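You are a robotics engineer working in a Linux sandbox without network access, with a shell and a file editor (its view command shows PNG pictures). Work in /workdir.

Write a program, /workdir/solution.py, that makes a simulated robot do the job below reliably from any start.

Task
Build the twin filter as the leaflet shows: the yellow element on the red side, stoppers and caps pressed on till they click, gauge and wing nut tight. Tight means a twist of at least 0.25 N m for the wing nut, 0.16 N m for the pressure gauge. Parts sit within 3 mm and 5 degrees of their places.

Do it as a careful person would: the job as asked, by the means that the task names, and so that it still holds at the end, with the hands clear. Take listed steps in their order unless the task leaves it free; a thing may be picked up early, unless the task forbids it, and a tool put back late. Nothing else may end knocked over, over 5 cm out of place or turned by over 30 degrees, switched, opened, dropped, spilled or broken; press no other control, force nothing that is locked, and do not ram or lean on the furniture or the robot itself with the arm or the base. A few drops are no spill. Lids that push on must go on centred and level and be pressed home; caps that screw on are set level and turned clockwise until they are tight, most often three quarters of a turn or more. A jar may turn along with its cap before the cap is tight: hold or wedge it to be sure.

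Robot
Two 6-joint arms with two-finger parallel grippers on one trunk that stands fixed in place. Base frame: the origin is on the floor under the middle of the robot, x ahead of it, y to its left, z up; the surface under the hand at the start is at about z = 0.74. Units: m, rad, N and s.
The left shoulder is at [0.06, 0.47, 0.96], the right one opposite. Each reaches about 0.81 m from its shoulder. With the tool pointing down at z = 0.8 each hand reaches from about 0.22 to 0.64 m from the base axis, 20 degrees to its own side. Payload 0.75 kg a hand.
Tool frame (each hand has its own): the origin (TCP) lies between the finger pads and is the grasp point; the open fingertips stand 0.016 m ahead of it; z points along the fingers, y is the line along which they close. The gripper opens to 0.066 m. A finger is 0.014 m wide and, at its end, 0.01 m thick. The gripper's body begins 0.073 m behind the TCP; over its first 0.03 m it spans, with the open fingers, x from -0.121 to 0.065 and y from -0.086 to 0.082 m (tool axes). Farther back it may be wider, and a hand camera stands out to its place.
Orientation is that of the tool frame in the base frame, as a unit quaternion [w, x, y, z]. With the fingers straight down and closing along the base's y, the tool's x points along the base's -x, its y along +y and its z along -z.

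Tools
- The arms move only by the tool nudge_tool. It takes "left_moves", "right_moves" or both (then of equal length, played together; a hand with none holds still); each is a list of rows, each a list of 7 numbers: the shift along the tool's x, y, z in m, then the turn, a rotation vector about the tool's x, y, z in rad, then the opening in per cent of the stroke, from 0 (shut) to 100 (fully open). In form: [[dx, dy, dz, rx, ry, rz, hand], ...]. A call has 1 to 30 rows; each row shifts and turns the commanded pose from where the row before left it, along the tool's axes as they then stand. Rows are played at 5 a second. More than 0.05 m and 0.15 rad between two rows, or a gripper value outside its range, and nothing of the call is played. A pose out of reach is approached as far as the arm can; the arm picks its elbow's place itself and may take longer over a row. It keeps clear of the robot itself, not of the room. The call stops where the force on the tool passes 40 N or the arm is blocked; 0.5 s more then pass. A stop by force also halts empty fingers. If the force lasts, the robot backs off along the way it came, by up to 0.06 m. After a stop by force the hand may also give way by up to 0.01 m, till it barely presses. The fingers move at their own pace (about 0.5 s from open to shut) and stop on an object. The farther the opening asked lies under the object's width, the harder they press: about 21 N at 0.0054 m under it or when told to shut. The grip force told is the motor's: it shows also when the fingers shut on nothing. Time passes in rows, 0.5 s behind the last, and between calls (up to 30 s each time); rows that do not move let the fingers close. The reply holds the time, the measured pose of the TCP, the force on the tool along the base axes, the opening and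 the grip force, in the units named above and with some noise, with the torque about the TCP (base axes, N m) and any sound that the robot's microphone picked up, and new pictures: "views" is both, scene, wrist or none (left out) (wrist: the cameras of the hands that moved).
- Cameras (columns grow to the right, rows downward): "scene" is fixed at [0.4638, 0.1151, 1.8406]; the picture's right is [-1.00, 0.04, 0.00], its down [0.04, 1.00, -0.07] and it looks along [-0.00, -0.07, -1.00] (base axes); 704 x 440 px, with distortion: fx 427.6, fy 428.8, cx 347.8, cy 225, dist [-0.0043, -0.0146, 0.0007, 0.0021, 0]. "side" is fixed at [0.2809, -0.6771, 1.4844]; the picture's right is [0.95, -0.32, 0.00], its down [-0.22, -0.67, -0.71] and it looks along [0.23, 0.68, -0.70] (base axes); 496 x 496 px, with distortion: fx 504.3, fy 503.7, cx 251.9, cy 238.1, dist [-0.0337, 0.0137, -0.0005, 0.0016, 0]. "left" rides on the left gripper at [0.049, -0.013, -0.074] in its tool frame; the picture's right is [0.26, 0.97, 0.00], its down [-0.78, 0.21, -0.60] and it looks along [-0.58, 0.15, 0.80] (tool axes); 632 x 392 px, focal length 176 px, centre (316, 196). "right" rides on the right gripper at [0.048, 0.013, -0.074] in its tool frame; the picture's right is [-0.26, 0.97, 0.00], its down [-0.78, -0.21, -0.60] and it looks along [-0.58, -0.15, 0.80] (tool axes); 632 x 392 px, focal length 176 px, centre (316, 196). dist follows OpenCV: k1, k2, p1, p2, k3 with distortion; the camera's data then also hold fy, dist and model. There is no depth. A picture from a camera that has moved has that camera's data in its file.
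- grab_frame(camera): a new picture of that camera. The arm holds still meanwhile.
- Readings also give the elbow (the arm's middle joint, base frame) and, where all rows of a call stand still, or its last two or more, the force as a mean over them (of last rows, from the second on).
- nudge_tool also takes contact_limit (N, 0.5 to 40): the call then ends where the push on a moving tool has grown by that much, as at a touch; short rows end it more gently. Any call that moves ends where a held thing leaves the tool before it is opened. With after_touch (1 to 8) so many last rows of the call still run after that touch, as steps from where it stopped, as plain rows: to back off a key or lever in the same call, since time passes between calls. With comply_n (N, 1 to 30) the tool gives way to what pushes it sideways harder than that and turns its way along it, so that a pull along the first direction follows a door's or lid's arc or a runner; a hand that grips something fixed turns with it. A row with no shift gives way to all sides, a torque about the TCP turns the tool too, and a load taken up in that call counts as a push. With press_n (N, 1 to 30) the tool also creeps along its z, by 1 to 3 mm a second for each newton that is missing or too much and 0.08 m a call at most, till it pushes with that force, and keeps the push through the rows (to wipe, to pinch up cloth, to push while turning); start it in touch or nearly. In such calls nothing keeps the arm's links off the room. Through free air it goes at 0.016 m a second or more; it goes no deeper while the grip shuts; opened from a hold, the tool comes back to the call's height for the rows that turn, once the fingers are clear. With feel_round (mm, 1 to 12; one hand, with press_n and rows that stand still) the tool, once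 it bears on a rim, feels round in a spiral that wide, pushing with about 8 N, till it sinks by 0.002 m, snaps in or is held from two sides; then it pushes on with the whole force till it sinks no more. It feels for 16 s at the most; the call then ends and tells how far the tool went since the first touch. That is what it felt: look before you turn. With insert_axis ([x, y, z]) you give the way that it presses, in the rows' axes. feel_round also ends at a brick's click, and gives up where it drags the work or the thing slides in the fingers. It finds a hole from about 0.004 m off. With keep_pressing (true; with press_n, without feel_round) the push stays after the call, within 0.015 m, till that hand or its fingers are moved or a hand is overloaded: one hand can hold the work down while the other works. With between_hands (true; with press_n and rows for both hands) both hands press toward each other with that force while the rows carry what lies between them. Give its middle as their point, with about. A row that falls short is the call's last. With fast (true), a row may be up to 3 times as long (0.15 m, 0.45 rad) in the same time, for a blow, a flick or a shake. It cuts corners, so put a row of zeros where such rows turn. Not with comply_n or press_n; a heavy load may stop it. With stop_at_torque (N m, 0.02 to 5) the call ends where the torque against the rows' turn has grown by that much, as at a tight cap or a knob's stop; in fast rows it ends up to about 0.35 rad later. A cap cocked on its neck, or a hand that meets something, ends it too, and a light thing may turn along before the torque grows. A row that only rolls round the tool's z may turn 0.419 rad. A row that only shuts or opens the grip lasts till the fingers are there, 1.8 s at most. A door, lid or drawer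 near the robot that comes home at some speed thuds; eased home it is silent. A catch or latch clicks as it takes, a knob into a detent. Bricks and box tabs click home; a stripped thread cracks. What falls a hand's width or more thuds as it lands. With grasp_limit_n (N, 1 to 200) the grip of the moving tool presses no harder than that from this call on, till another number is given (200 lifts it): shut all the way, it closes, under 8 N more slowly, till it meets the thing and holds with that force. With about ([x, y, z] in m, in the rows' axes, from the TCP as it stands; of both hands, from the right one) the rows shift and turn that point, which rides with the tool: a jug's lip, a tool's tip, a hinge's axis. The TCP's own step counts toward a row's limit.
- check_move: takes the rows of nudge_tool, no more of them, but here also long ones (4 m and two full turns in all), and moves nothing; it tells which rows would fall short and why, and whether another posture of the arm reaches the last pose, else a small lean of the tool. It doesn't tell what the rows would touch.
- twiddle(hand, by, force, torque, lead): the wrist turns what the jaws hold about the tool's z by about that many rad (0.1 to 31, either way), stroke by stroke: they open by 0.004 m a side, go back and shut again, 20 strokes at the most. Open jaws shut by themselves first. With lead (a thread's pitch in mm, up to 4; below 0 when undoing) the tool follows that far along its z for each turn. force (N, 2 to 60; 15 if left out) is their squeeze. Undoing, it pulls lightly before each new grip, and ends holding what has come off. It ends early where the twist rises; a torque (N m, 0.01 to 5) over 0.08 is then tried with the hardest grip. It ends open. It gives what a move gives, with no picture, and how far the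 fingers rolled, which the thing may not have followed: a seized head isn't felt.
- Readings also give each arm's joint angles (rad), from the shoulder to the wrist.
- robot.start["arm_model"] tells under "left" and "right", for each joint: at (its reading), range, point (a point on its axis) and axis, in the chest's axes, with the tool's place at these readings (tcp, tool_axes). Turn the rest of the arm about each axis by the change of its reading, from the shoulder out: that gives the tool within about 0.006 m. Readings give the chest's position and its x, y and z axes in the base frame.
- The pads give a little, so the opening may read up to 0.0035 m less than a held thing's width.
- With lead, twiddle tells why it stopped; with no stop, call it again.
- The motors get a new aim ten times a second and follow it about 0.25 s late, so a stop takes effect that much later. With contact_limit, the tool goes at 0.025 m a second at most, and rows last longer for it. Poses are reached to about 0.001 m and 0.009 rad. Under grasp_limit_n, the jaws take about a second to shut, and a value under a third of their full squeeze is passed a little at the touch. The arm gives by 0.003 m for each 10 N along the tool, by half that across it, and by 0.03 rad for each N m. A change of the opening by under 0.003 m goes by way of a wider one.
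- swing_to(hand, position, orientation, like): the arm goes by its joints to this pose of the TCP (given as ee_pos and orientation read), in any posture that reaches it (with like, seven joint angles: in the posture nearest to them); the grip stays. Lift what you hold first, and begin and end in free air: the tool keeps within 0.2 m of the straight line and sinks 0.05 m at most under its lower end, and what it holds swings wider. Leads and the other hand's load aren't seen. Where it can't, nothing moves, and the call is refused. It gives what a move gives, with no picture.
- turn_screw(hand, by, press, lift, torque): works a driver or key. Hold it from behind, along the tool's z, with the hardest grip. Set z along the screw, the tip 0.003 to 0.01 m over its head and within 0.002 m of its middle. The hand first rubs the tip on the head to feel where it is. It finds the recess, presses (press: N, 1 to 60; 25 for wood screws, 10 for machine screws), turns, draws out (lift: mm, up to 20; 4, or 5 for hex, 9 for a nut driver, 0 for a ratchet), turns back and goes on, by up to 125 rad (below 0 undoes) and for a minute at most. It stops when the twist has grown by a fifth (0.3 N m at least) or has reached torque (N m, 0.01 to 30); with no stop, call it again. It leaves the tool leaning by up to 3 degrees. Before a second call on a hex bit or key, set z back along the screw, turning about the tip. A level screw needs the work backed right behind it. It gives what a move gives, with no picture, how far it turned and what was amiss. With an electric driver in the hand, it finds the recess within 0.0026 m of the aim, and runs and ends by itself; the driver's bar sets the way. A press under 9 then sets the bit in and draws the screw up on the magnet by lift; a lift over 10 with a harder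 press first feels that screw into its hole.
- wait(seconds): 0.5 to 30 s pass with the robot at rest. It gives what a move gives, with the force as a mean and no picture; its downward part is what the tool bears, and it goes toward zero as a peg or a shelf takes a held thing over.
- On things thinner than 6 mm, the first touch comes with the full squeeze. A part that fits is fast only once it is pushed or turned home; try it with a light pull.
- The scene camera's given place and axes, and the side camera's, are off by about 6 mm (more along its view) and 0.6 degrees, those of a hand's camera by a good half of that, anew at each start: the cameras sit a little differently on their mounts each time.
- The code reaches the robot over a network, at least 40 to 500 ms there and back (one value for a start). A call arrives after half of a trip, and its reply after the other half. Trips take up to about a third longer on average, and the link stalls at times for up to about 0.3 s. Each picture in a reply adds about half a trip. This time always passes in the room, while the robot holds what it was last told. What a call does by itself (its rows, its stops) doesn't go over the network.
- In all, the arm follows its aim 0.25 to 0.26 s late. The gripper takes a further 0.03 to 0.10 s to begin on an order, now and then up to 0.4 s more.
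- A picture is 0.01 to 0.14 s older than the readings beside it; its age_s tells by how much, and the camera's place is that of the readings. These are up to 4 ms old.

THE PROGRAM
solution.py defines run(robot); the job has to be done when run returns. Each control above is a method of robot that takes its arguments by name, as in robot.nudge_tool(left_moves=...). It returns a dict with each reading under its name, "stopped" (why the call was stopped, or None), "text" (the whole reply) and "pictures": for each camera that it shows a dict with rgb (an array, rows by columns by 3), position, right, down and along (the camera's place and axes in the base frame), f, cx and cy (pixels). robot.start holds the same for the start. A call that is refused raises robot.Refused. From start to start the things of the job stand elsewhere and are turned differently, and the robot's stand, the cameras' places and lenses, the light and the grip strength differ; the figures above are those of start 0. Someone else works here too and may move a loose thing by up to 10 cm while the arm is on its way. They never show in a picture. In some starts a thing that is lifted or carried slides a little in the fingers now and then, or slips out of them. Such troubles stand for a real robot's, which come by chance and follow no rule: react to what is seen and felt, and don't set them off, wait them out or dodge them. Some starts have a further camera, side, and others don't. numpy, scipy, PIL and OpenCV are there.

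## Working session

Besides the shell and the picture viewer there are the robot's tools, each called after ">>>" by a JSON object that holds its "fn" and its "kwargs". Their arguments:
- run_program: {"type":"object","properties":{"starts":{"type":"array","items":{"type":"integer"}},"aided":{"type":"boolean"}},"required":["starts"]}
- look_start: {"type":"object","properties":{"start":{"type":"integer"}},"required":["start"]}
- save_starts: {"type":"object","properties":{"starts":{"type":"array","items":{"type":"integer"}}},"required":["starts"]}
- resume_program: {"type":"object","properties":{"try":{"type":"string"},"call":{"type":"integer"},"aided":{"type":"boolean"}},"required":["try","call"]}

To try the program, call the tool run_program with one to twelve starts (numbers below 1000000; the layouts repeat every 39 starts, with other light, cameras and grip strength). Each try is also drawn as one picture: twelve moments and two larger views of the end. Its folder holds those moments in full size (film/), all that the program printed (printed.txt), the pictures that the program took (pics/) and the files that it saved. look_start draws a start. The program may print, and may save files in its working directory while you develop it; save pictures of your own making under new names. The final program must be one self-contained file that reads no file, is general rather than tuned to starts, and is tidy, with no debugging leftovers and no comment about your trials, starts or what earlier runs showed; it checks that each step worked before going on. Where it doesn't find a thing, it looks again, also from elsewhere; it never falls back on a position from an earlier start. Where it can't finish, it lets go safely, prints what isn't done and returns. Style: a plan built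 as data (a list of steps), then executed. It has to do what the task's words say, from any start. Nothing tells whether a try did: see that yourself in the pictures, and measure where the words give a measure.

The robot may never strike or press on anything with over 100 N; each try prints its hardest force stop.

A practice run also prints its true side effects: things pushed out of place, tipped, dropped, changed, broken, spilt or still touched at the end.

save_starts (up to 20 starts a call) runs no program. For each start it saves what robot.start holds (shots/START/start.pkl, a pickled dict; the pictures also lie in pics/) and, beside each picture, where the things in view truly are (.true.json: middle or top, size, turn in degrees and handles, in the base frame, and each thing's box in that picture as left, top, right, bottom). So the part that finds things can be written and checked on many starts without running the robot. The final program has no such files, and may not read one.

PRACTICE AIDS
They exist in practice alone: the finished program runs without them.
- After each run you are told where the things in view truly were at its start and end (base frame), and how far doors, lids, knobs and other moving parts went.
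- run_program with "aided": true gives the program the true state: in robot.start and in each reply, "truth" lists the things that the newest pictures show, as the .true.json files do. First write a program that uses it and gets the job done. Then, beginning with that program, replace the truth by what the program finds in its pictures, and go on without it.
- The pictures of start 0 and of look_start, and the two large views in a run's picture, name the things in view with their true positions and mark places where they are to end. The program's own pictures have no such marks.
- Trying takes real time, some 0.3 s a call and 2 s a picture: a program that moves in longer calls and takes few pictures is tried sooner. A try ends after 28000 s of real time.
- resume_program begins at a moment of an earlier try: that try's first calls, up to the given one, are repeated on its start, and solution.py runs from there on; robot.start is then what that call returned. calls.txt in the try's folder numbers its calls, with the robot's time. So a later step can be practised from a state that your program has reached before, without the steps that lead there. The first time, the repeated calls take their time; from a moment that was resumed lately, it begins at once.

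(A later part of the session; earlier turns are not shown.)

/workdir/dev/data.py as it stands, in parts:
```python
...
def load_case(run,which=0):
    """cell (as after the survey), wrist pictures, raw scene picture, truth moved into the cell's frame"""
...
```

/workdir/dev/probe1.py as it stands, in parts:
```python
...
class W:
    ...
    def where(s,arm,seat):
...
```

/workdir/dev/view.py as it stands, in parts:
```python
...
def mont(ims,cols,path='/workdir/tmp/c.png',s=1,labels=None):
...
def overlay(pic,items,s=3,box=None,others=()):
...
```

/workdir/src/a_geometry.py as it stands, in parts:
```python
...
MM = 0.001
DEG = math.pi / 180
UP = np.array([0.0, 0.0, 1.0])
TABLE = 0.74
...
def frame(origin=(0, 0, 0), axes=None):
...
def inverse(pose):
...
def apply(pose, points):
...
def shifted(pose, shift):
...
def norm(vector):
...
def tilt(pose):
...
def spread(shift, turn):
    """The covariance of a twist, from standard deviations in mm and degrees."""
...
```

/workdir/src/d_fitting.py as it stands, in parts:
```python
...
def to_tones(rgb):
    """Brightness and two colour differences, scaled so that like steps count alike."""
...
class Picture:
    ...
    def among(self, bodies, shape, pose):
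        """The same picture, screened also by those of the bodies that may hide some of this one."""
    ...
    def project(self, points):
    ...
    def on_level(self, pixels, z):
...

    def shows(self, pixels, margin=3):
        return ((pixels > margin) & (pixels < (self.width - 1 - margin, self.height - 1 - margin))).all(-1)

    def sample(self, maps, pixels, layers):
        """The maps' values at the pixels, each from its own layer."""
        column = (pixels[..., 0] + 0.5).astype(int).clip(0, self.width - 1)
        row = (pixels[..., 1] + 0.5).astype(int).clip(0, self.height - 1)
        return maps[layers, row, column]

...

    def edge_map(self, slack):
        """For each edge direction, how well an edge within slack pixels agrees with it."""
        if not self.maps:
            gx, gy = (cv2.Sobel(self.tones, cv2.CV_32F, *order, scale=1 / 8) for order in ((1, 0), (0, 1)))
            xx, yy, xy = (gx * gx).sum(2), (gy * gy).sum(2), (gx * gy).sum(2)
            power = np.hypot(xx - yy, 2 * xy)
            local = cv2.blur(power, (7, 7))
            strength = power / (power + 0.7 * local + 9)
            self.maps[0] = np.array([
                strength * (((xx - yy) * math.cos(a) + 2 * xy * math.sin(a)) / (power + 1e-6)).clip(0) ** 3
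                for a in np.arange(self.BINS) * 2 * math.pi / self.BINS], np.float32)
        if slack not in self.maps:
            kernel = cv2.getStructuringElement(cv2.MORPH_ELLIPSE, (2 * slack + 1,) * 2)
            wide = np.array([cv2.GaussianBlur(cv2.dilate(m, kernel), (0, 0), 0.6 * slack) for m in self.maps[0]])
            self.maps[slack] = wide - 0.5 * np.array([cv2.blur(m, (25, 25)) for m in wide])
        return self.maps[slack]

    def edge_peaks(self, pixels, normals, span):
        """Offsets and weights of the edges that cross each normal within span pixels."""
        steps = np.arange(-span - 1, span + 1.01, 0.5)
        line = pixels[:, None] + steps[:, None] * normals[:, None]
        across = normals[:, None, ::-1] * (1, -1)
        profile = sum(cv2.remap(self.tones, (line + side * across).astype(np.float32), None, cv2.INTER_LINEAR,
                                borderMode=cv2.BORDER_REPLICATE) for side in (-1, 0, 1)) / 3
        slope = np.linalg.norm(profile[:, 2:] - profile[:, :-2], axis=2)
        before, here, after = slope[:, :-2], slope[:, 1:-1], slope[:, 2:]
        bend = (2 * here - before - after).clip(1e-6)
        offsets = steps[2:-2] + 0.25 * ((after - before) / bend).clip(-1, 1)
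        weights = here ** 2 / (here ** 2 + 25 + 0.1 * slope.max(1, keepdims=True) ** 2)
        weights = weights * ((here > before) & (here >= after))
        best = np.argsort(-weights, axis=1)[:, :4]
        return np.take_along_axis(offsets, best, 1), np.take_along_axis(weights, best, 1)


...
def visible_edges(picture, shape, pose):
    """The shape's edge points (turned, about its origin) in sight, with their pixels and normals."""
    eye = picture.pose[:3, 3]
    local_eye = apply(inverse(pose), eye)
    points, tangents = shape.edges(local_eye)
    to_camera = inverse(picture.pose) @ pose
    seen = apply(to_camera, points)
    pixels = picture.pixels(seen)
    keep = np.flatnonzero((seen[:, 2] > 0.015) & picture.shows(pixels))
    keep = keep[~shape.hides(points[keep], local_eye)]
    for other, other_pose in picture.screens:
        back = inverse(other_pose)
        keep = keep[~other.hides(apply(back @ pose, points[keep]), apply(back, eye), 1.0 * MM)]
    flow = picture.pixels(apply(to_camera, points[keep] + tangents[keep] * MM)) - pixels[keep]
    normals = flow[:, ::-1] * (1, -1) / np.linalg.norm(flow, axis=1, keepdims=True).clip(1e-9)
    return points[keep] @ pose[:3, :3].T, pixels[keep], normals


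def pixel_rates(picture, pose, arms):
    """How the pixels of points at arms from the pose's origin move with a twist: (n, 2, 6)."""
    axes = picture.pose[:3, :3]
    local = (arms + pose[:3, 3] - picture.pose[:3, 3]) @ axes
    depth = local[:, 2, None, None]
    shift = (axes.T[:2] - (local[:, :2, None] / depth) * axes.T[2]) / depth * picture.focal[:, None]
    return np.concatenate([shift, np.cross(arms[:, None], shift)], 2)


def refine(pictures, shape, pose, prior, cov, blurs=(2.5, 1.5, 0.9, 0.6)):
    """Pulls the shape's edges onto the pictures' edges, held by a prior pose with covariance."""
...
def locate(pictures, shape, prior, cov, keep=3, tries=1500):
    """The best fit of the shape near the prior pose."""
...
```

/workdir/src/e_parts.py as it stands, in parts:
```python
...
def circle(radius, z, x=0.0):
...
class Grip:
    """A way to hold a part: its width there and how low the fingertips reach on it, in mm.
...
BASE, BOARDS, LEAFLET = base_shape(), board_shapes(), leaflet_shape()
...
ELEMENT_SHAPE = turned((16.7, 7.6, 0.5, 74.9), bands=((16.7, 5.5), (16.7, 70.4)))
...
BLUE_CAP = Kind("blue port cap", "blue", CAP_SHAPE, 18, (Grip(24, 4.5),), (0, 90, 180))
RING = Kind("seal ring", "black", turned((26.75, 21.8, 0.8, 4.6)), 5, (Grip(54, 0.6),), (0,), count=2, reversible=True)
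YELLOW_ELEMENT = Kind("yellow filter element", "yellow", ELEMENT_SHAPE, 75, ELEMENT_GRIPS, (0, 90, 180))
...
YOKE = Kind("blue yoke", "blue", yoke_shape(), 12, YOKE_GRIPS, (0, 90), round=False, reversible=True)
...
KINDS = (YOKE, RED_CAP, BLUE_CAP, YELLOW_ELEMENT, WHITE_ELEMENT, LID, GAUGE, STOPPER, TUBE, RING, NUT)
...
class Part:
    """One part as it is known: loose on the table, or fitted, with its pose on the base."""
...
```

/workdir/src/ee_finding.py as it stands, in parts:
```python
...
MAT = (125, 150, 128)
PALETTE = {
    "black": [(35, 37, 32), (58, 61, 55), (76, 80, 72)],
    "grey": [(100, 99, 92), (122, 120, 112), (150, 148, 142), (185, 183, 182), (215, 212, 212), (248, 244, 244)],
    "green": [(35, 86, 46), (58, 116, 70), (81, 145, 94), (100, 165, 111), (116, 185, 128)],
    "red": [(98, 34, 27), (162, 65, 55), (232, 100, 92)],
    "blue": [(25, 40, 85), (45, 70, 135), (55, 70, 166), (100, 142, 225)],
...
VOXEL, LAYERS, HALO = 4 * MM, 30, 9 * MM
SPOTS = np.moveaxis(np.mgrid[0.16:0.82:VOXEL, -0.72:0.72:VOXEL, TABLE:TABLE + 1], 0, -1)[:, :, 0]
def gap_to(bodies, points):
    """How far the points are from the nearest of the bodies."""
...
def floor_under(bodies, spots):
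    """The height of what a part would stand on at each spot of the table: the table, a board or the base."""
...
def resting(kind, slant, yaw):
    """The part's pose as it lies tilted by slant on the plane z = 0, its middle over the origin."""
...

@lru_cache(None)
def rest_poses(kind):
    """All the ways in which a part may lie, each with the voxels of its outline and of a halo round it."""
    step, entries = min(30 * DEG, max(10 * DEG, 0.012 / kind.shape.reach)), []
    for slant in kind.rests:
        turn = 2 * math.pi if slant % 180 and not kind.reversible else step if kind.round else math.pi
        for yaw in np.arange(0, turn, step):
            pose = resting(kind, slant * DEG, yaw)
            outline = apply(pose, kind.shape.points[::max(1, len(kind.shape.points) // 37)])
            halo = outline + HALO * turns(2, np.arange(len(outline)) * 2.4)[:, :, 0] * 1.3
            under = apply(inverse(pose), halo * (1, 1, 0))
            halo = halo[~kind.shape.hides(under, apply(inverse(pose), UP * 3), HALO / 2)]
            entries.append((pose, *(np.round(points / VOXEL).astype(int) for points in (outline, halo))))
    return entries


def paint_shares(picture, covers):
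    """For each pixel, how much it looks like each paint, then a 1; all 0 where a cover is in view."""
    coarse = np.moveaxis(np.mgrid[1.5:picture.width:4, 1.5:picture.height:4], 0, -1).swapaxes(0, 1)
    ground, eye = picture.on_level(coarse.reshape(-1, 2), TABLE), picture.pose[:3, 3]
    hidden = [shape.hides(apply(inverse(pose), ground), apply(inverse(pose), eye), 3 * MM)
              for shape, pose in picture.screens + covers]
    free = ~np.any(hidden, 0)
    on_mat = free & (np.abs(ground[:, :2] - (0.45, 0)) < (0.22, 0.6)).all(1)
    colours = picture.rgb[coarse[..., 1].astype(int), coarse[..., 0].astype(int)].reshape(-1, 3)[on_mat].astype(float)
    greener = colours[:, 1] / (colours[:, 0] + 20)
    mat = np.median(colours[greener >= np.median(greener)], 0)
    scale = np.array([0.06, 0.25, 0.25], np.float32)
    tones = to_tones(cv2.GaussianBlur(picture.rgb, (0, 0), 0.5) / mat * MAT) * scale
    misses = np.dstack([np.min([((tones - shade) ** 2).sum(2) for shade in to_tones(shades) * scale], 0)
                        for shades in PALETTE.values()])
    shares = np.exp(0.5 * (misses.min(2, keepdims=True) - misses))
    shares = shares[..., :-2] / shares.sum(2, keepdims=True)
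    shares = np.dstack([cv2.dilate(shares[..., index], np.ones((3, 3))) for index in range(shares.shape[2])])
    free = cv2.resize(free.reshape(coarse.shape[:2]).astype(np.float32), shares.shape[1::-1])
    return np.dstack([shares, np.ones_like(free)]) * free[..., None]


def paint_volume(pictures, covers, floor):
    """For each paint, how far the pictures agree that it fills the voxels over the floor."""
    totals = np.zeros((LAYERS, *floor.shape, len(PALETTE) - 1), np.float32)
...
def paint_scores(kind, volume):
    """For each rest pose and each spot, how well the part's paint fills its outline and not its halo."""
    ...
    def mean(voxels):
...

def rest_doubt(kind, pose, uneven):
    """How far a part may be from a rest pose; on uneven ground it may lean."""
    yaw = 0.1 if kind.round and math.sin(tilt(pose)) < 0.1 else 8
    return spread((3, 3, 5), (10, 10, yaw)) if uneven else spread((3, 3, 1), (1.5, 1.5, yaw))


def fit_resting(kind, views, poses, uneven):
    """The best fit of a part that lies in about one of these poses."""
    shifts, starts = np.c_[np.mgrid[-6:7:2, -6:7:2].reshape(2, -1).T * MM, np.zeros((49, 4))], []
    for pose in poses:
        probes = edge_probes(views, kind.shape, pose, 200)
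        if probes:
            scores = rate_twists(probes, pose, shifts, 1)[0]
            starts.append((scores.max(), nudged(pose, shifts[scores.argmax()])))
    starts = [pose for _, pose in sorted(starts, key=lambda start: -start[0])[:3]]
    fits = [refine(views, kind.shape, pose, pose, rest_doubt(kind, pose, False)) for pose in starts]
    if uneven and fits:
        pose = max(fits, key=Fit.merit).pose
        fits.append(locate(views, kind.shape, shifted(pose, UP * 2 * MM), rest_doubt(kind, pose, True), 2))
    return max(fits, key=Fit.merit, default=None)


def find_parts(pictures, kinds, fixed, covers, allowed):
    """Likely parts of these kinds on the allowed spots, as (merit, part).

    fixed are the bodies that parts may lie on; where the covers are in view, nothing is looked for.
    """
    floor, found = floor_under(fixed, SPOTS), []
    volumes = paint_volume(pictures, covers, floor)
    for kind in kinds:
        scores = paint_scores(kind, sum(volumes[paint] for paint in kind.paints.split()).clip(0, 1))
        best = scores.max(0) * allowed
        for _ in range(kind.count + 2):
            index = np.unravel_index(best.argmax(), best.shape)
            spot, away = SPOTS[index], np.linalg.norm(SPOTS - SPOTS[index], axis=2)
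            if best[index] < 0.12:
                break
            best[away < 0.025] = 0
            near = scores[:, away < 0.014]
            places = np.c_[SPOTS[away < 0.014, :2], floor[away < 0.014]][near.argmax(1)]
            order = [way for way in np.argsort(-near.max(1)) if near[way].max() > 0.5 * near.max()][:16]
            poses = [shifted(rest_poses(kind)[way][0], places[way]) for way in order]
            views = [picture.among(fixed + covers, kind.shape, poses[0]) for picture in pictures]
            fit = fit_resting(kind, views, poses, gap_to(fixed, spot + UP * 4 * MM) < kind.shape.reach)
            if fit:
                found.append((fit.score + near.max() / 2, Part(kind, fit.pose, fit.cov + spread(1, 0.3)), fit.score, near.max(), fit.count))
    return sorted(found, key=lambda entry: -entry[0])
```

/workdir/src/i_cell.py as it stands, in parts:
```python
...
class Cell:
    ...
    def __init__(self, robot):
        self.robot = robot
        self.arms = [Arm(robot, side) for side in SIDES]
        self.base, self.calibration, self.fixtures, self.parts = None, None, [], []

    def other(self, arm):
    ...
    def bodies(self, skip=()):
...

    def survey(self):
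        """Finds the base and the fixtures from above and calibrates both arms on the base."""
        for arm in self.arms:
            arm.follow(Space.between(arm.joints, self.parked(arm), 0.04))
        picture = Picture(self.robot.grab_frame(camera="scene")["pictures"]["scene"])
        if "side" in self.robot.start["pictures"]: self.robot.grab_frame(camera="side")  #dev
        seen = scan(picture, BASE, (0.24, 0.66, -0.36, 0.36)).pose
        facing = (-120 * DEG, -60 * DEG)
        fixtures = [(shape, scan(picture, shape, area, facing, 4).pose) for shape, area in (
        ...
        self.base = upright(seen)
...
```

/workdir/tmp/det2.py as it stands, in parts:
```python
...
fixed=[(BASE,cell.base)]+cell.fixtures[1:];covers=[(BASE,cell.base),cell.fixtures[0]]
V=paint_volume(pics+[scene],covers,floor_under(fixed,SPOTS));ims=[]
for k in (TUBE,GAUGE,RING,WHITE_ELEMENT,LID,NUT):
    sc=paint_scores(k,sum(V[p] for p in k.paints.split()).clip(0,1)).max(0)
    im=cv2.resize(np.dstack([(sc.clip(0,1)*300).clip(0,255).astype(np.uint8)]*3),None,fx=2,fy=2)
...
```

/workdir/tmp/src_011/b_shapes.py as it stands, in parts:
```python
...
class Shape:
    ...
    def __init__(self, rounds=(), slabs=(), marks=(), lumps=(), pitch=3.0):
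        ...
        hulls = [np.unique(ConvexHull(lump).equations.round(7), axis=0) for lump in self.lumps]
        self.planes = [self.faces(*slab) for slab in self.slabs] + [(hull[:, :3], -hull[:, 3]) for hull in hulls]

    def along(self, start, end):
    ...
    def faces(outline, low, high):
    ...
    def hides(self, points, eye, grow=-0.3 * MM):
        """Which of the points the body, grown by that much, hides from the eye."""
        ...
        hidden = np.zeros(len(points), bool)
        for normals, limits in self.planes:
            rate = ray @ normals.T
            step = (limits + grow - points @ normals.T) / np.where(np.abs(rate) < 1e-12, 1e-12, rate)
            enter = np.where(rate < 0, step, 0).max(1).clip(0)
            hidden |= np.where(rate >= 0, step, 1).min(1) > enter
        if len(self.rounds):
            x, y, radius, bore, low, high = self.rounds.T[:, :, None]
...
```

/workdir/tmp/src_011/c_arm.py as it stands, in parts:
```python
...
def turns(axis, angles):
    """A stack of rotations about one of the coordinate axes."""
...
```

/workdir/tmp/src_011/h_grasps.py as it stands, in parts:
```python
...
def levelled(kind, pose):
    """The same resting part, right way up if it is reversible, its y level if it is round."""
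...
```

View /workdir/tmp/c.png

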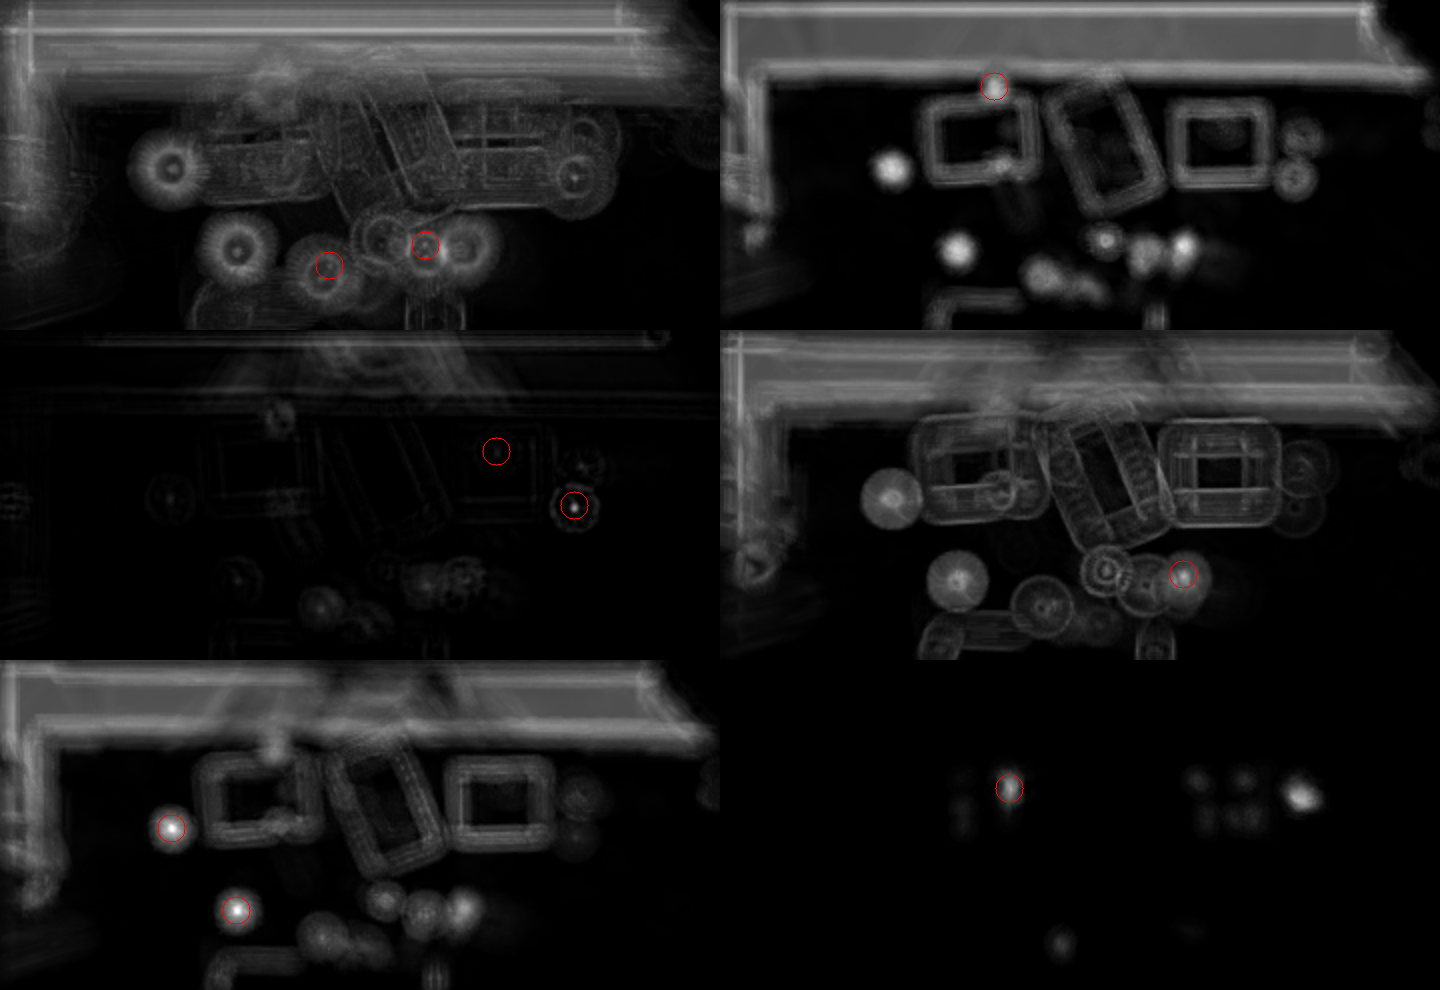

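```bash
cd /workdir; python - <<'E'
p='src/d_fitting.py';s=open(p).read()
def rep(a,b):
    global s
    assert s.count(a)==1,a
    s=s.replace(a,b)
a=s.index('    def edge_map(');b=s.index('    def edge_peaks')
s=s[:a]+'''    def edges(self):
        """For each pixel, how clear an edge it is and the angle of that edge's normal."""
        if "edges" not in self.maps:
            gx, gy = (cv2.Sobel(self.tones, cv2.CV_32F, *order, scale=1 / 8) for order in ((1, 0), (0, 1)))
            xx, yy, xy = (gx * gx).sum(2), (gy * gy).sum(2), (gx * gy).sum(2)
            power = np.hypot(xx - yy, 2 * xy)
            self.maps["edges"] = power / (power + 0.7 * cv2.blur(power, (7, 7)) + 9), np.arctan2(2 * xy, xx - yy) / 2
        return self.maps["edges"]

    def edge_map(self, slack):
        """For each edge direction, how well an edge within slack pixels agrees with it."""
        if slack not in self.maps:
            strength, angle = self.edges()
            kernel, layers = cv2.getStructuringElement(cv2.MORPH_ELLIPSE, (2 * slack + 1,) * 2), []
            for index in range(self.BINS):
                agreement = np.cos(2 * (angle - index * math.pi / self.BINS)).clip(0)
                wide = cv2.GaussianBlur(cv2.dilate(strength * agreement * agreement ** 2, kernel), (0, 0), 0.6 * slack)
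                layers.append(wide - 0.5 * cv2.blur(wide, (25, 25)))
            self.maps[slack] = np.array(layers, np.float16)
        return self.maps[slack]

'''+s[b:]
rep("        return maps[layers, row, column]","        return maps[layers, row, column].astype(np.float32)")
open(p,'w').write(s)
p='src/b_shapes.py';s=open(p).read()
rep('''        self.planes = [self.faces(*slab) for slab in self.slabs] + [(hull[:, :3], -hull[:, 3]) for hull in hulls]
''','''        pieces = [self.faces(*slab) for slab in self.slabs] + [(hull[:, :3], -hull[:, 3]) for hull in hulls]
        self.normals = np.vstack([normals for normals, _ in pieces] + [np.zeros((0, 3))])
        self.limits = np.concatenate([limits for _, limits in pieces] + [[]])[:, None]
        self.pieces = np.cumsum([0] + [len(limits) for _, limits in pieces])[:-1]
''')
rep('''        for normals, limits in self.planes:
            rate = ray @ normals.T
            step = (limits + grow - points @ normals.T) / np.where(np.abs(rate) < 1e-12, 1e-12, rate)
            enter = np.where(rate < 0, step, 0).max(1).clip(0)
            hidden |= np.where(rate >= 0, step, 1).min(1) > enter
''','''        if len(self.pieces):
            rate = self.normals @ ray.T + 1e-13
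            step = (self.limits + grow - self.normals @ points.T) / rate
            enter = np.maximum.reduceat(np.where(rate < 0, step, 0), self.pieces)
            leave = np.minimum.reduceat(np.where(rate < 0, 1, step), self.pieces)
            hidden |= (np.minimum(leave, 1) > np.maximum(enter, 0)).any(0)
''')
rep('''        for normals, limits in self.planes:
            best = np.minimum(best, (points @ normals.T - limits).max(1))
''','''        for piece in np.split(self.normals @ points.T - self.limits, self.pieces)[1:]:
            best = np.minimum(best, piece.max(0))
''')
open(p,'w').write(s)

p='src/ee_finding.py';s=open(p).read()
a=s.index('@lru_cache(None)\ndef rest_poses');b=s.index('def rest_doubt')
s=s[:a]+'''@lru_cache(None)
def rest_poses(kind):
    """All the ways in which a part may lie, each with its outline from above (x, y, z in voxels and
    direction) and the voxels of a halo round it."""
    shape, entries = kind.shape, []
    step = min(30 * DEG, max(10 * DEG, 0.01 / shape.reach))
    for slant in kind.rests:
        turn = 2 * math.pi if slant % 180 and not kind.reversible else step if kind.round else math.pi
        for yaw in np.arange(0, turn, step):
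            pose = resting(kind, slant * DEG, yaw)
            eye = apply(inverse(pose), (1e-3, 0, 0.15 + shape.reach))
            points, tangents = shape.edges(eye)
            seen = np.flatnonzero(~shape.hides(points, eye) & (np.abs(tangents @ pose[2, :3]) < 0.8))
            seen = seen[np.linspace(0, len(seen) - 1, 29).astype(int)]
            outline, along = apply(pose, points[seen]), tangents[seen] @ pose[:3, :3].T
            bins = np.round(np.arctan2(along[:, 0], -along[:, 1]) / math.pi * 8).astype(int) % 8
            halo = outline + 1.3 * HALO * turns(2, np.arange(len(outline)) * 2.4)[:, :, 0]
            halo = halo[~shape.hides(apply(inverse(pose), halo * (1, 1, 0)), apply(inverse(pose), UP * 3), HALO / 2)]
            entries.append((pose, np.c_[np.round(outline / VOXEL).astype(int), bins], np.round(halo / VOXEL).astype(int)))
    return entries


def pixel_clues(picture, covers):
    """For each pixel: its likeness to each paint, its edge as if that lay level (cosine and sine of
    twice the angle) and a 1; all weighted by how well it shows the table, which the covers hide."""
    coarse = np.moveaxis(np.mgrid[1.5:picture.width:4, 1.5:picture.height:4], 0, -1).swapaxes(0, 1)
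    ground, eye = picture.on_level(coarse.reshape(-1, 2), TABLE), picture.pose[:3, 3]
    distance = np.linalg.norm(ground - eye, axis=1)
    weight = (picture.focal[0] * 2.5 * MM / distance).clip(0, 1) ** 2 * ((eye[2] - TABLE) / distance) ** 2
    for shape, pose in picture.screens + covers:
        weight[shape.hides(apply(inverse(pose), ground), apply(inverse(pose), eye), 3 * MM)] = 0
    on_mat = (weight > 0) & (np.abs(ground[:, :2] - (0.45, 0)) < (0.22, 0.6)).all(1)
    colours = picture.rgb[coarse[..., 1].astype(int), coarse[..., 0].astype(int)].reshape(-1, 3)[on_mat].astype(float)
    greener = colours[:, 1] / (colours[:, 0] + 20)
    balance = (MAT / np.median(colours[greener >= np.median(greener)], 0)).astype(np.float32)
    scale = np.array([0.06, 0.25, 0.25], np.float32)
    tones = (to_tones(cv2.GaussianBlur(picture.rgb, (0, 0), 0.5) * balance) * scale).reshape(-1, 3).T
    fits = np.array([(shades @ tones - (shades ** 2).sum(1)[:, None] / 2).max(0)
                     for shades in (to_tones(shades) * scale for shades in PALETTE.values())])
    shares = np.exp(fits - fits.max(0))
    clues = [cv2.dilate(share, np.ones((3, 3))) for share in (shares / shares.sum(0)).reshape(-1, *picture.rgb.shape[:2])]
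    strength, angle = picture.edges()
    rows, columns = np.indices(angle.shape, np.float32)
    cos, sin = np.cos(angle), np.sin(angle)
    planes = np.dstack([cos, sin, ((picture.centre[0] - columns) * cos + (picture.centre[1] - rows) * sin) / picture.focal[0]])
    level = 2 * np.arctan2(planes @ picture.pose[1, :3], planes @ picture.pose[0, :3])
    clues += [3 * cv2.GaussianBlur(strength * wave(level), (0, 0), 1.0) for wave in (np.cos, np.sin)]
    weight = cv2.resize(weight.reshape(coarse.shape[:2]), angle.shape[::-1])
    return [(clue * weight).astype(np.float32) for clue in clues + [1]]


def clue_volumes(pictures, covers, floor):
    """What the pictures agree on in the voxels over the floor: a volume for each paint and two for edges."""
    steps = np.round((floor - TABLE) / VOXEL).astype(int)
    totals = np.zeros((len(PALETTE) + 3, LAYERS + steps.max(), *floor.shape), np.float32)
    for picture in pictures:
        lens = np.vstack([np.c_[np.diag(picture.focal), picture.centre], UP]) @ picture.pose[:3, :3].T
        for clue, volume in zip(pixel_clues(picture, covers), totals):
            for index, layer in enumerate(volume):
                corner = SPOTS[0, 0] + UP * index * VOXEL - picture.pose[:3, 3]
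                layer += cv2.warpPerspective(clue, lens @ np.c_[(0, VOXEL, 0), (VOXEL, 0, 0), corner], floor.shape[::-1],
                                             flags=cv2.INTER_NEAREST | cv2.WARP_INVERSE_MAP)
    layers = steps + np.arange(LAYERS)[:, None, None]
    return {name: np.take_along_axis(volume / (totals[-1] + 0.15), layers, 0)
            for name, volume in zip([*PALETTE, "cos", "sin"], totals)}


def table_top(volumes):
    """Which spots lie on the table: those within the outline of the mat."""
    _, labels, stats, _ = cv2.connectedComponentsWithStats((volumes["mat"][0] > 0.6).astype(np.uint8))
    patches = 1 + np.flatnonzero(stats[1:, cv2.CC_STAT_AREA] > 400)
    hull = cv2.convexHull(np.argwhere(np.isin(labels, patches))[:, ::-1].astype(np.int32))
    return cv2.fillConvexPoly(np.zeros(labels.shape, np.uint8), hull, 1)


def rest_scores(kind, volumes):
    """For each rest pose and each spot, how well the part's edges and paint fit there."""
    rim, (rows, columns) = math.ceil((kind.shape.reach + 2 * HALO) / VOXEL), SPOTS.shape[:2]
    paint = sum(volumes[name] for name in kind.paints.split()).clip(0, 1)
    paint, cos, sin = (np.pad(volume, ((0, 0), (rim, rim), (rim, rim))) for volume in (paint, volumes["cos"], volumes["sin"]))

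    def window(volume, x, y, z):
        return volume[min(max(z, 0), LAYERS - 1), rim + x:, rim + y:][:rows, :columns]

    scores = []
    for _, outline, halo in rest_poses(kind):
        edges = sum(window(cos, x, y, z) * math.cos(way * math.pi / 4) + window(sin, x, y, z) * math.sin(way * math.pi / 4)
                    for x, y, z, way in outline) / len(outline)
        colour = (sum(window(paint, *voxel[:3]) for voxel in outline) / len(outline)
                  - 0.5 * sum(window(paint, *voxel) for voxel in halo) / len(halo))
        scores.append(edges.clip(0) * colour.clip(0))
    return np.sqrt(scores)


'''+s[b:]
rep('''    volumes = paint_volume(pictures, covers, floor)
''','''    volumes = clue_volumes(pictures, covers, floor)
    allowed = allowed * cv2.dilate(table_top(volumes), np.ones((3, 3)))
''')
rep("paint_scores(kind, sum(volumes[paint] for paint in kind.paints.split()).clip(0, 1))","rest_scores(kind, volumes)")
rep("[:16]","[:8]")
open(p,'w').write(s)
E
sed -i 's/paint_volume/clue_volumes/; s/paint_scores(k,sum(V\[p\] for p in k.paints.split()).clip(0,1))/rest_scores(k,V)*(.3+.7*table_top(V))/' tmp/det2.py; python tmp/det2.py 011_start0;  python -m cProfile -s tottime tmp/det.py 011_start2 011_start0 | head -24 | cut -c1-220
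```

```text
011_start2 17.4s
  ok? yellow filter element 1.24 e0.77 c0.95 n545 [ 3.5 -0.4  0.3] tilt 0/0
  ok? tube lid 1.18 e0.64 c1.07 n828 [-3.6 -0.1 -0.8] tilt 2/0
  ok? green stopper 0.94 e0.57 c0.74 n630 [ 2.1  2.4 -2. ] tilt 42/46
  FP | ue yoke@ue yoke(3) 1.04 e0.70 c0.67 n1171 | ue yoke@ue yoke(3) 1.01 e0.70 c0.61 n1171 | ort cap@ue yoke(64) 0.94 e0.56 c0.76 n524 | element@ue yoke(36) 0.78 e0.51 c0.55 n720 | ed tube@al ring(54) 0.75 e0.37 c0.76 
  MISS []
011_start0 15.8s
  ok? yellow filter element 1.20 e0.78 c0.84 n386 [ 2.7 -0.5 -0.6] tilt 179/0
  ok? seal ring 1.17 e0.77 c0.79 n506 [ 3.2 -0.9 -1. ] tilt 1/0
  ok? green stopper 1.00 e0.50 c1.01 n627 [ 3.1 -1.6 -1.7] tilt 1/0
  ok? white filter element 0.96 e0.55 c0.83 n614 [ 1.  -0.9  1.7] tilt 179/0
  ok? polished tube 0.74 e0.41 c0.66 n516 [-1.2 -1.2  0.3] tilt 0/0
  FP | ue yoke@ue yoke(1) 1.03 e0.72 c0.61 n1049 | ue yoke@ue yoke(1) 1.02 e0.72 c0.60 n1049 | ort cap@ue yoke(66) 0.93 e0.51 c0.85 n276 | ort cap@ort cap(2) 0.88 e0.70 c0.36 n271 | ort cap@ue yoke(65) 0.86 e0.49 c0.74 n
  MISS ['seal ring']
         5670084 function calls (5651469 primitive calls) in 35.250 seconds

   Ordered by: internal time

   ncalls  tottime  percall  cumtime  percall filename:lineno(function)
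    35071    4.517    0.000    6.517    0.000 b_shapes.py:72(hides)
     5852    2.766    0.000    2.766    0.000 {warpPerspective}
        2    2.250    1.125    7.898    3.949 ee_finding.py:91(clue_volumes)
    17520    1.682    0.000    1.834    0.000 ee_finding.py:126(<genexpr>)
   106585    1.282    0.000    1.282    0.000 {method 'reduce' of 'numpy.ufunc' objects}Traceback (most recent call last):
  File "/workdir/tmp/det2.py", line 10, in <module>
    im=cv2.resize(np.dstack([(sc.clip(0,1)*300).clip(0,255).astype(np.uint8)]*3),None,fx=2,fy=2)
cv2.error: OpenCV(4.12.0) /io/opencv/modules/imgproc/src/resize.cpp:3845: error: (-215:Assertion failed) !dsize.empty() in function 'resize'
```

View /workdir/tmp/c.png

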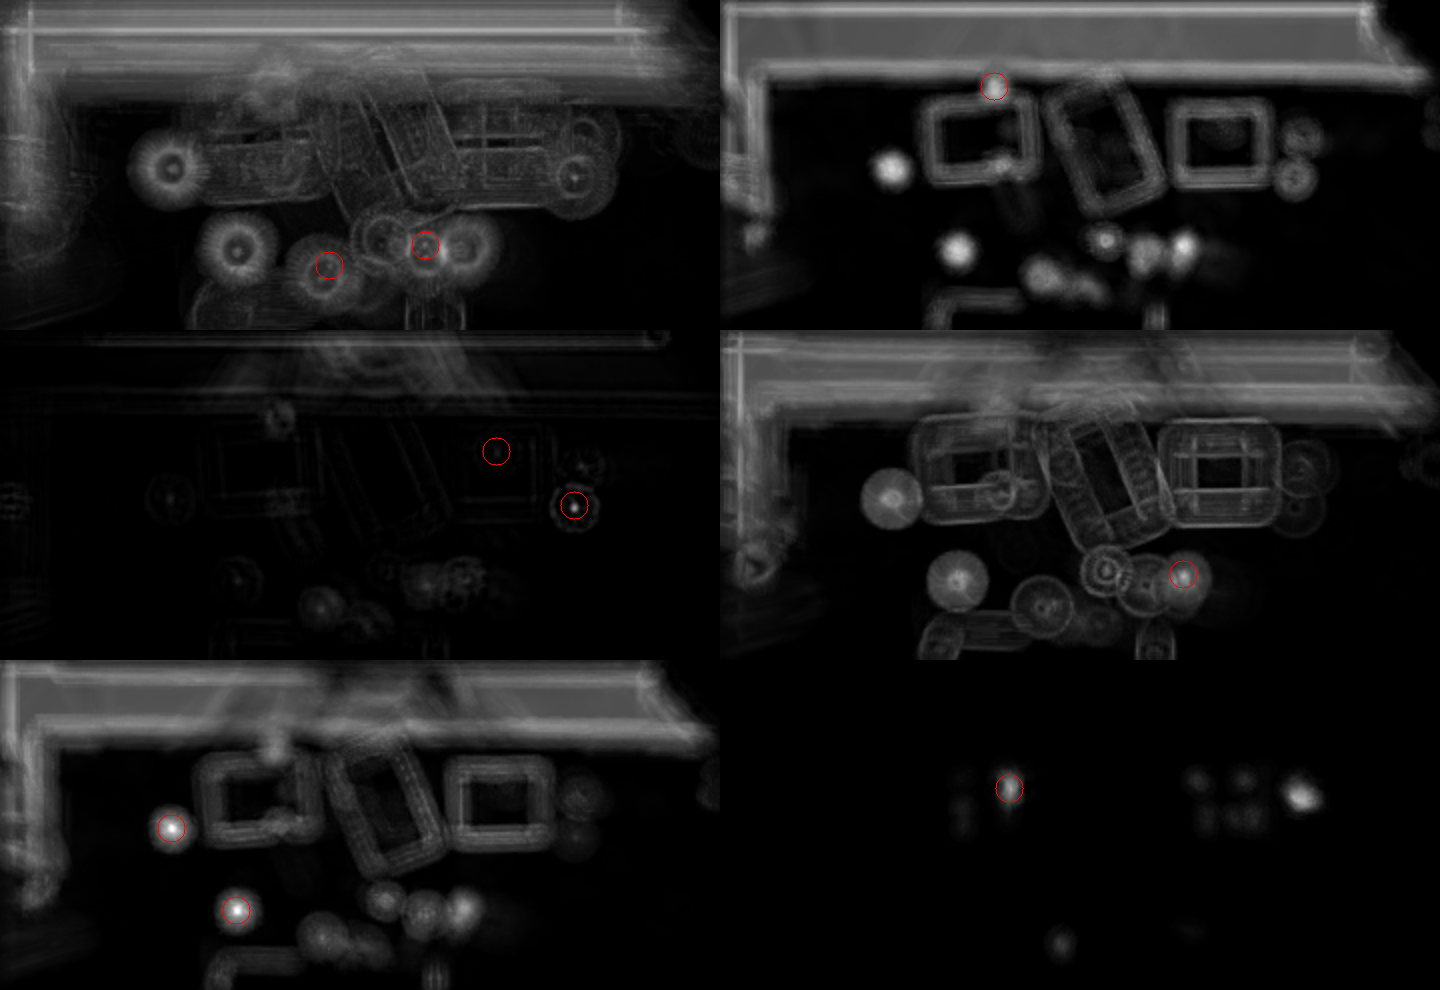

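```bash
cd /workdir; python - <<'E'
p='src/ee_finding.py';s=open(p).read()
def rep(a,b):
    global s
    assert s.count(a)==1,a
    s=s.replace(a,b)
rep('''        turn = 2 * math.pi if slant % 180 and not kind.reversible else step if kind.round else math.pi
''','''        turn = (step if kind.round else math.pi) if slant % 180 == 0 or kind is YOKE else 2 * math.pi
''')
rep("(76, 80, 72)]","(76, 80, 72), (82, 70, 52)]")
a=s.index('def find_parts')
s=s[:a]+'''def foot_down(views, pose):
    """An element's pose, turned end for end if that puts its black foot where the pictures show it."""
    vote = 0.0
    for view in views:
        for sign, radius, z in ((-1, 12, 0.4), (-1, 16.8, 3), (1, 12, 75), (1, 16.8, 72.6)):
            points = np.array(circle(radius, z)) * MM
            points = apply(pose, points[~ELEMENT_SHAPE.hides(points, apply(inverse(pose), view.pose[:3, 3]))])
            column, row = np.round(view.project(points[view.in_sight(points)])).astype(int).T
            vote += sign * (view.tones[row, column, 0] - 165).sum()
    return pose if vote >= 0 else pose @ frame(UP * 75.4 * MM, turns(0, math.pi))


def overlap(one, other):
    """Whether two parts would have to lie in each other."""
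    return any((gap_to([(a.kind.shape, a.pose)], apply(b.pose, b.kind.shape.points)) < -1.5 * MM).mean() > 0.06
               for a, b in ((one, other), (other, one)))


def find_parts(pictures, kinds, fixed, covers, allowed):
    """Likely parts of these kinds as (merit, part), the likeliest first, and the spots of the table top.

    fixed are the bodies that parts may lie on; where the covers are in view, nothing is looked for.
    """
    floor, found = floor_under(fixed, SPOTS), []
    volumes = clue_volumes(pictures, covers, floor)
    table = table_top(volumes)
    for kind in kinds:
        scores = rest_scores(kind, volumes)
        best = scores.max(0) * allowed * cv2.dilate(table, np.ones((3, 3)))
        least = max(0.25, 0.6 * best.max())
        for _ in range(kind.count + 2):
            if best.max() < least:
                break
            spot = SPOTS[np.unravel_index(best.argmax(), best.shape)]
            away = np.linalg.norm(SPOTS - spot, axis=2)
            best[away < max(0.025, 0.8 * kind.shape.reach)] = 0
            near = scores[:, away < 0.014]
            places = np.c_[SPOTS[away < 0.014, :2], floor[away < 0.014]][near.argmax(1)]
            ways = [way for way in np.argsort(-near.max(1))[:8] if near[way].max() > 0.65 * near.max()]
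            poses = [shifted(rest_poses(kind)[way][0], places[way]) for way in ways]
            views = [picture.among(fixed + covers, kind.shape, poses[0]) for picture in pictures]
            fit = fit_resting(kind, views, poses, gap_to(fixed, spot + UP * 4 * MM) < kind.shape.reach)
            if fit:
                pose = foot_down(views, fit.pose) if kind.shape is ELEMENT_SHAPE else fit.pose
                found.append((fit.score + near.max() / 2, Part(kind, pose, fit.cov + spread(1, 0.3))))
    return sorted(found, key=lambda entry: -entry[0]), table > 0
'''
open(p,'w').write(s)
p='src/e_parts.py';s=open(p).read()
rep('5, (Grip(54, 0.6),), (0,), count=2, reversible=True)','5, (Grip(54, 0.6),), (0, 17), count=2,\n            reversible=True)')
open(p,'w').write(s)
p='src/d_fitting.py';s=open(p).read()
rep('''    def shows(self, pixels, margin=3):
        return ((pixels > margin) & (pixels < (self.width - 1 - margin, self.height - 1 - margin))).all(-1)
''','''    def in_sight(self, points):
        """Which of the points lie in the picture and behind no screen."""
        local = apply(inverse(self.pose), points)
        pixels = self.pixels(local)
        seen = (local[:, 2] > 0.015) & ((pixels > 3) & (pixels < (self.width - 4, self.height - 4))).all(1)
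        for shape, pose in self.screens:
            if seen.any():
                back = inverse(pose)
                seen[seen] = ~shape.hides(apply(back, points[seen]), apply(back, self.pose[:3, 3]), 1.0 * MM)
        return seen
''')
a=s.index('    eye = picture.pose[:3, 3]\n    local_eye');b=s.index('def pixel_rates')
s=s[:a]+'''    eye = apply(inverse(pose), picture.pose[:3, 3])
    points, tangents = shape.edges(eye)
    keep = np.flatnonzero(~shape.hides(points, eye))
    keep = keep[picture.in_sight(apply(pose, points[keep]))]
    pixels, ahead = picture.project(apply(pose, points[keep] + np.array([0, MM])[:, None, None] * tangents[keep]))
    normals = (ahead - pixels)[:, ::-1] * (1, -1) / np.linalg.norm(ahead - pixels, axis=1, keepdims=True).clip(1e-9)
    return points[keep] @ pose[:3, :3].T, pixels, normals


'''+s[b:]
open(p,'w').write(s)
p='src/i_cell.py';s=open(p).read()
rep('''    def survey(self):''','''    def loose(self):
        return [part for part in self.parts if part.on_base is None]

    def missing(self):
        return [kind for kind in KINDS if sum(part.kind is kind for part in self.parts) < kind.count]

    def review(self, pictures, part, slack=2.5):
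        """The fit of a known part close to where it should be."""
        views, cov = self.views(pictures, part.kind.shape, part.pose), spread(slack, (1, 1, 1.5))
        return refine(views, part.kind.shape, part.pose, part.pose, cov)

    def sort_out(self, pictures):
        """Keeps the loose parts that the pictures still show in their places and looks for the others."""
        fits = [(part, self.review(pictures, part)) for part in self.loose()]
        for part, fit in fits:
            if fit.score < 0.42:
                self.parts.remove(part)
        base, fixed = (BASE, self.base), [(BASE, self.base)] + self.fixtures[1:]
        on_base = gap_to([base], SPOTS + UP * 4 * MM) < 0.02
        for least, base_too in ((0.9, False), (0.68, False), (0.8, True)):
            if not self.missing():
                break
            covers = [body for body in self.bodies() if body[0] not in BOARDS + (BASE,) * base_too]
            allowed = on_base if base_too else gap_to([base, self.fixtures[0]], SPOTS + UP * 4 * MM) > 5 * MM
            found, table = find_parts(pictures, self.missing(), fixed, covers, allowed)
            self.table |= table
            for merit, part in found:
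                take = merit > least and part.kind in self.missing() and not any(overlap(part, known) for known in self.parts)
                self.robot.found(merit, part, take, least)  #dev
                if take:
                    self.parts.append(part)

    def survey(self):''')
rep("        self.base, self.calibration, self.fixtures, self.parts = None, None, [], []\n","        self.base = self.calibration = self.scene = None\n        self.fixtures, self.parts, self.table = [], [], np.zeros(SPOTS.shape[:2], bool)\n")
open(p,'w').write(s)
E
cat > tmp/det.py <<'E'
import sys; sys.path[:0]=['/workdir/dev','/workdir/src']
from data import *
for run in sys.argv[1:]:
    cell,pics,scene,truth=load_case(run);F=[];cell.robot.found=lambda *a:F.append(a);cell.parts=[]
    f=locate([scene],BASE,cell.base,spread(12,1),tries=3000);scene.pose=cell.base@inverse(f.pose)@scene.pose
    t0=time.process_time();cell.sort_out(pics+[scene])
    print(run,'%.1fs'%(time.process_time()-t0),'min %.2f'%min(m for m,p,take,l in F if take),'review %.2f'%min(cell.review(pics+[scene],p).score for p in cell.parts),end=' ');hit=set();fp=[]
    for m,p,take,least in F:
        c=apply(p.pose,UP*p.kind.height*MM/2);i=int(np.argmin([norm(c-t['centre']) for t in truth]));t=truth[i];d=(c-t['centre'])*1e3
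        good=t['name']==p.kind.name and norm(d)<15;tl=tilt(levelled(p.kind,p.pose))/DEG
        if take:
            if good: hit.add(i)
            if not good or norm(d)>5 or abs(tl-t['tilt'])>6 or least!=.9: print('\n  ','ok?' if good else 'WRONG',p.kind.name,'%.2f'%m,d.round(1),'tilt %.0f/%d'%(tl,t['tilt']),least,end='')
        elif not good and not any(overlap(p,q) for q in cell.parts): fp.append('%s %.2f'%(p.kind.name[-7:],m))
    print('  FP',fp[:3],'MISS',[t['name'] for i,t in enumerate(truth) if i not in hit])
E
(python tmp/det.py 011_start{0,1,2,3} > tmp/o1 2>&1 & python tmp/det.py 011_start{4,5,6,7} > tmp/o2 2>&1; wait; cat tmp/o1 tmp/o2)
```

```text
011_start0 21.7s min 0.74 review 0.41 
   ok? green stopper 0.97 [ 1.  -1.6  0.6] tilt 179/0 0.68
   ok? polished tube 0.82 [ 0.2 -1.5  0.1] tilt 0/0 0.68
   ok? wing nut 0.80 [-0.1  0.2 -0.9] tilt 2/0 0.68
   ok? polished tube 0.74 [-1.2 -1.2  0.3] tilt 0/0 0.68  FP ['ort cap 0.93', 'ort cap 0.86', 'ed tube 0.59'] MISS []
011_start1 18.6s min 0.79 review 0.51 
   ok? blue yoke 1.16 [5.7 0.4 0.4] tilt 4/4 0.9
   ok? tube lid 1.12 [ 5.   2.8 -0.3] tilt 1/0 0.9
   ok? green stopper 1.09 [-5.3  0.9 -1.3] tilt 1/0 0.9
   ok? green stopper 0.98 [-2.4 -1.3 -1.8] tilt 176/0 0.9
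   ok? polished tube 0.85 [ 0.1  0.6 -0.5] tilt 0/0 0.68
   ok? wing nut 0.79 [ 4.3 -0.3 -1.1] tilt 1/0 0.68  FP ['ort cap 0.90', 'e gauge 0.86', 'ort cap 0.85'] MISS []
011_start2 18.1s min 0.78 review 0.52 
   ok? polished tube 0.89 [-3. -0. -0.] tilt 0/0 0.68
   ok? wing nut 0.78 [-2.2  1.9  0.9] tilt 1/0 0.68  FP ['ort cap 0.94', 'al ring 0.61', 'e gauge 0.57'] MISS []
011_start3 18.3s min 0.81 review 0.52 
   ok? white filter element 1.15 [ 4.9 -1.1  2.1] tilt 2/0 0.9
   ok? polished tube 0.85 [-0.5 -1.3  0.8] tilt 0/0 0.68
   ok? wing nut 0.81 [-2.2  0.6 -0.3] tilt 0/0 0.68  FP ['ort cap 0.98', 'ed tube 0.51', 'ing nut 0.43'] MISS []
011_start4 21.1s min 0.79 review 0.54 
   ok? polished tube 0.87 [ 0.5 -0.6 -0.7] tilt 0/0 0.68
   ok? polished tube 0.83 [-1.1 -0.  -0.4] tilt 0/0 0.68
   ok? wing nut 0.79 [ 1.4 -0.4 -0.7] tilt 2/0 0.68  FP ['ort cap 0.94', 'e gauge 0.84', 'e gauge 0.57'] MISS []
011_start5 27.0s min 0.86 review 0.51 
   ok? polished tube 0.86 [ 1.2 -0.3  0.5] tilt 1/0 0.68
   ok? wing nut 0.86 [ 2.5 -1.4 -0.6] tilt 1/0 0.68  FP ['e gauge 0.89', 'ed tube 0.36', 'ed tube 0.55'] MISS ['polished tube']
011_start6 16.3s min 0.79 review 0.51 
   ok? green stopper 1.00 [-0.5  0.4 -1.8] tilt 175/0 0.9
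   ok? polished tube 0.85 [ 0.   0.7 -0.1] tilt 0/0 0.68
   ok? polished tube 0.82 [-0.5  0.6 -0.2] tilt 0/0 0.68
   ok? wing nut 0.79 [ 0.7  0.8 -0.8] tilt 1/0 0.68  FP ['ort cap 0.77', 'ed tube 0.44', 'ed tube 0.35'] MISS []
011_start7 17.8s min 0.85 review 0.57 
   ok? green stopper 1.07 [ 0.2 -1.7  1.3] tilt 180/0 0.9
   ok? wing nut 0.85 [0.4 0.8 0.1] tilt 1/0 0.68  FP ['ort cap 0.93', 'e gauge 0.68', 'ing nut 0.54'] MISS []
```

```bash
cd /workdir; python - <<'E'
p='src/ee_finding.py';s=open(p).read()
def rep(a,b):
    global s
    assert s.count(a)==1,a
    s=s.replace(a,b)
rep('''    return any((gap_to([(a.kind.shape, a.pose)], apply(b.pose, b.kind.shape.points)) < -1.5 * MM).mean() > 0.06
               for a, b in ((one, other), (other, one)))
''','''    cores = [0.85 * apply(part.pose, part.kind.shape.points) + 0.15 * part.middle for part in (one, other)]
    return any((gap_to([(part.kind.shape, part.pose)], core) < 0).mean() > 0.08 for part, core in zip((other, one), cores))
''')
rep('''    return max(fits, key=Fit.merit, default=None)''','''    return max(fits, key=lambda fit: fit.merit() * (1 + 0.12 * fit.pose[2, 2]), default=None)''')
open(p,'w').write(s)
E
cat > tmp/det3.py <<'E'
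import sys; sys.path[:0]=['/workdir/dev','/workdir/src']
from data import *
from view import *
cell,pics,scene,truth=load_case(sys.argv[1]);F=[];cell.robot.found=lambda *a:F.append(a);cell.parts=[]
f=locate([scene],BASE,cell.base,spread(12,1),tries=3000);scene.pose=cell.base@inverse(f.pose)@scene.pose
cell.sort_out(pics+[scene]);ims=[]
for t in truth:
    if t['name']==sys.argv[2]: print(t)
for m,p,take,l in F:
    if p.kind.name==sys.argv[2]: print('%.2f'%m,take,l,p.middle,tilt(p.pose)/DEG)
for pic in pics+[scene]: ims.append(overlay(pic,[(p.kind.shape,p.pose) for p in cell.parts if p.kind.name==sys.argv[2]],1))
mont(ims,3,s=.8)
E
python tmp/det3.py 011_start5 "polished tube"
```

```text
{'name': 'polished tube', 'centre': array([0.59, 0.13, 0.8 ]), 'size': [0.05, 0.05, 0.115], 'yaw': 149.0, 'tilt': 0, 'foot_top_z': [0.74, 0.855]}
{'name': 'polished tube', 'centre': array([ 0.47, -0.22,  0.8 ]), 'size': [0.05, 0.05, 0.115], 'yaw': -96.0, 'tilt': 0, 'foot_top_z': [0.74, 0.855]}
0.86 False 0.9 [ 0.48 -0.22  0.8 ] 0.6734407055702891
0.68 False 0.9 [0.59 0.13 0.8 ] 0.4443937146128522
0.57 False 0.9 [0.27 0.36 0.8 ] 3.7135232215512066
0.86 True 0.68 [ 0.48 -0.22  0.8 ] 0.6734407055702891
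0.68 False 0.68 [0.59 0.13 0.8 ] 0.4443937146128522
0.36 False 0.68 [ 0.28 -0.23  0.78] 90.79235176212283
0.55 False 0.8 [0.38 0.02 0.81] 81.86144674568327
0.47 False 0.8 [ 0.38 -0.05  0.78] 104.16807132144179
0.47 False 0.8 [ 0.47 -0.06  0.8 ] 90.48594845262278
0.45 False 0.8 [ 0.52 -0.03  0.79] 95.21697108779746Traceback (most recent call last):
  File "/workdir/tmp/det3.py", line 11, in <module>
    for pic in pics+[scene]: ims.append(overlay(pic,[(p.kind.shape,p.pose) for p in cell.parts if p.kind.name==sys.argv[2]],1))
                                        ~~~~~~~^^^^^^^^^^^^^^^^^^^^^^^^^^^^^^^^^^^^^^^^^^^^^^^^^^^^^^^^^^^^^^^^^^^^^^^^^^^^^^^
  File "/workdir/dev/view.py", line 28, in overlay
    _,px,_,_=visible_edges(pic,sh,T,others);allp.append(px)
             ~~~~~~~~~~~~~^^^^^^^^^^^^^^^^^
TypeError: visible_edges() takes 3 positional arguments but 4 were given
```

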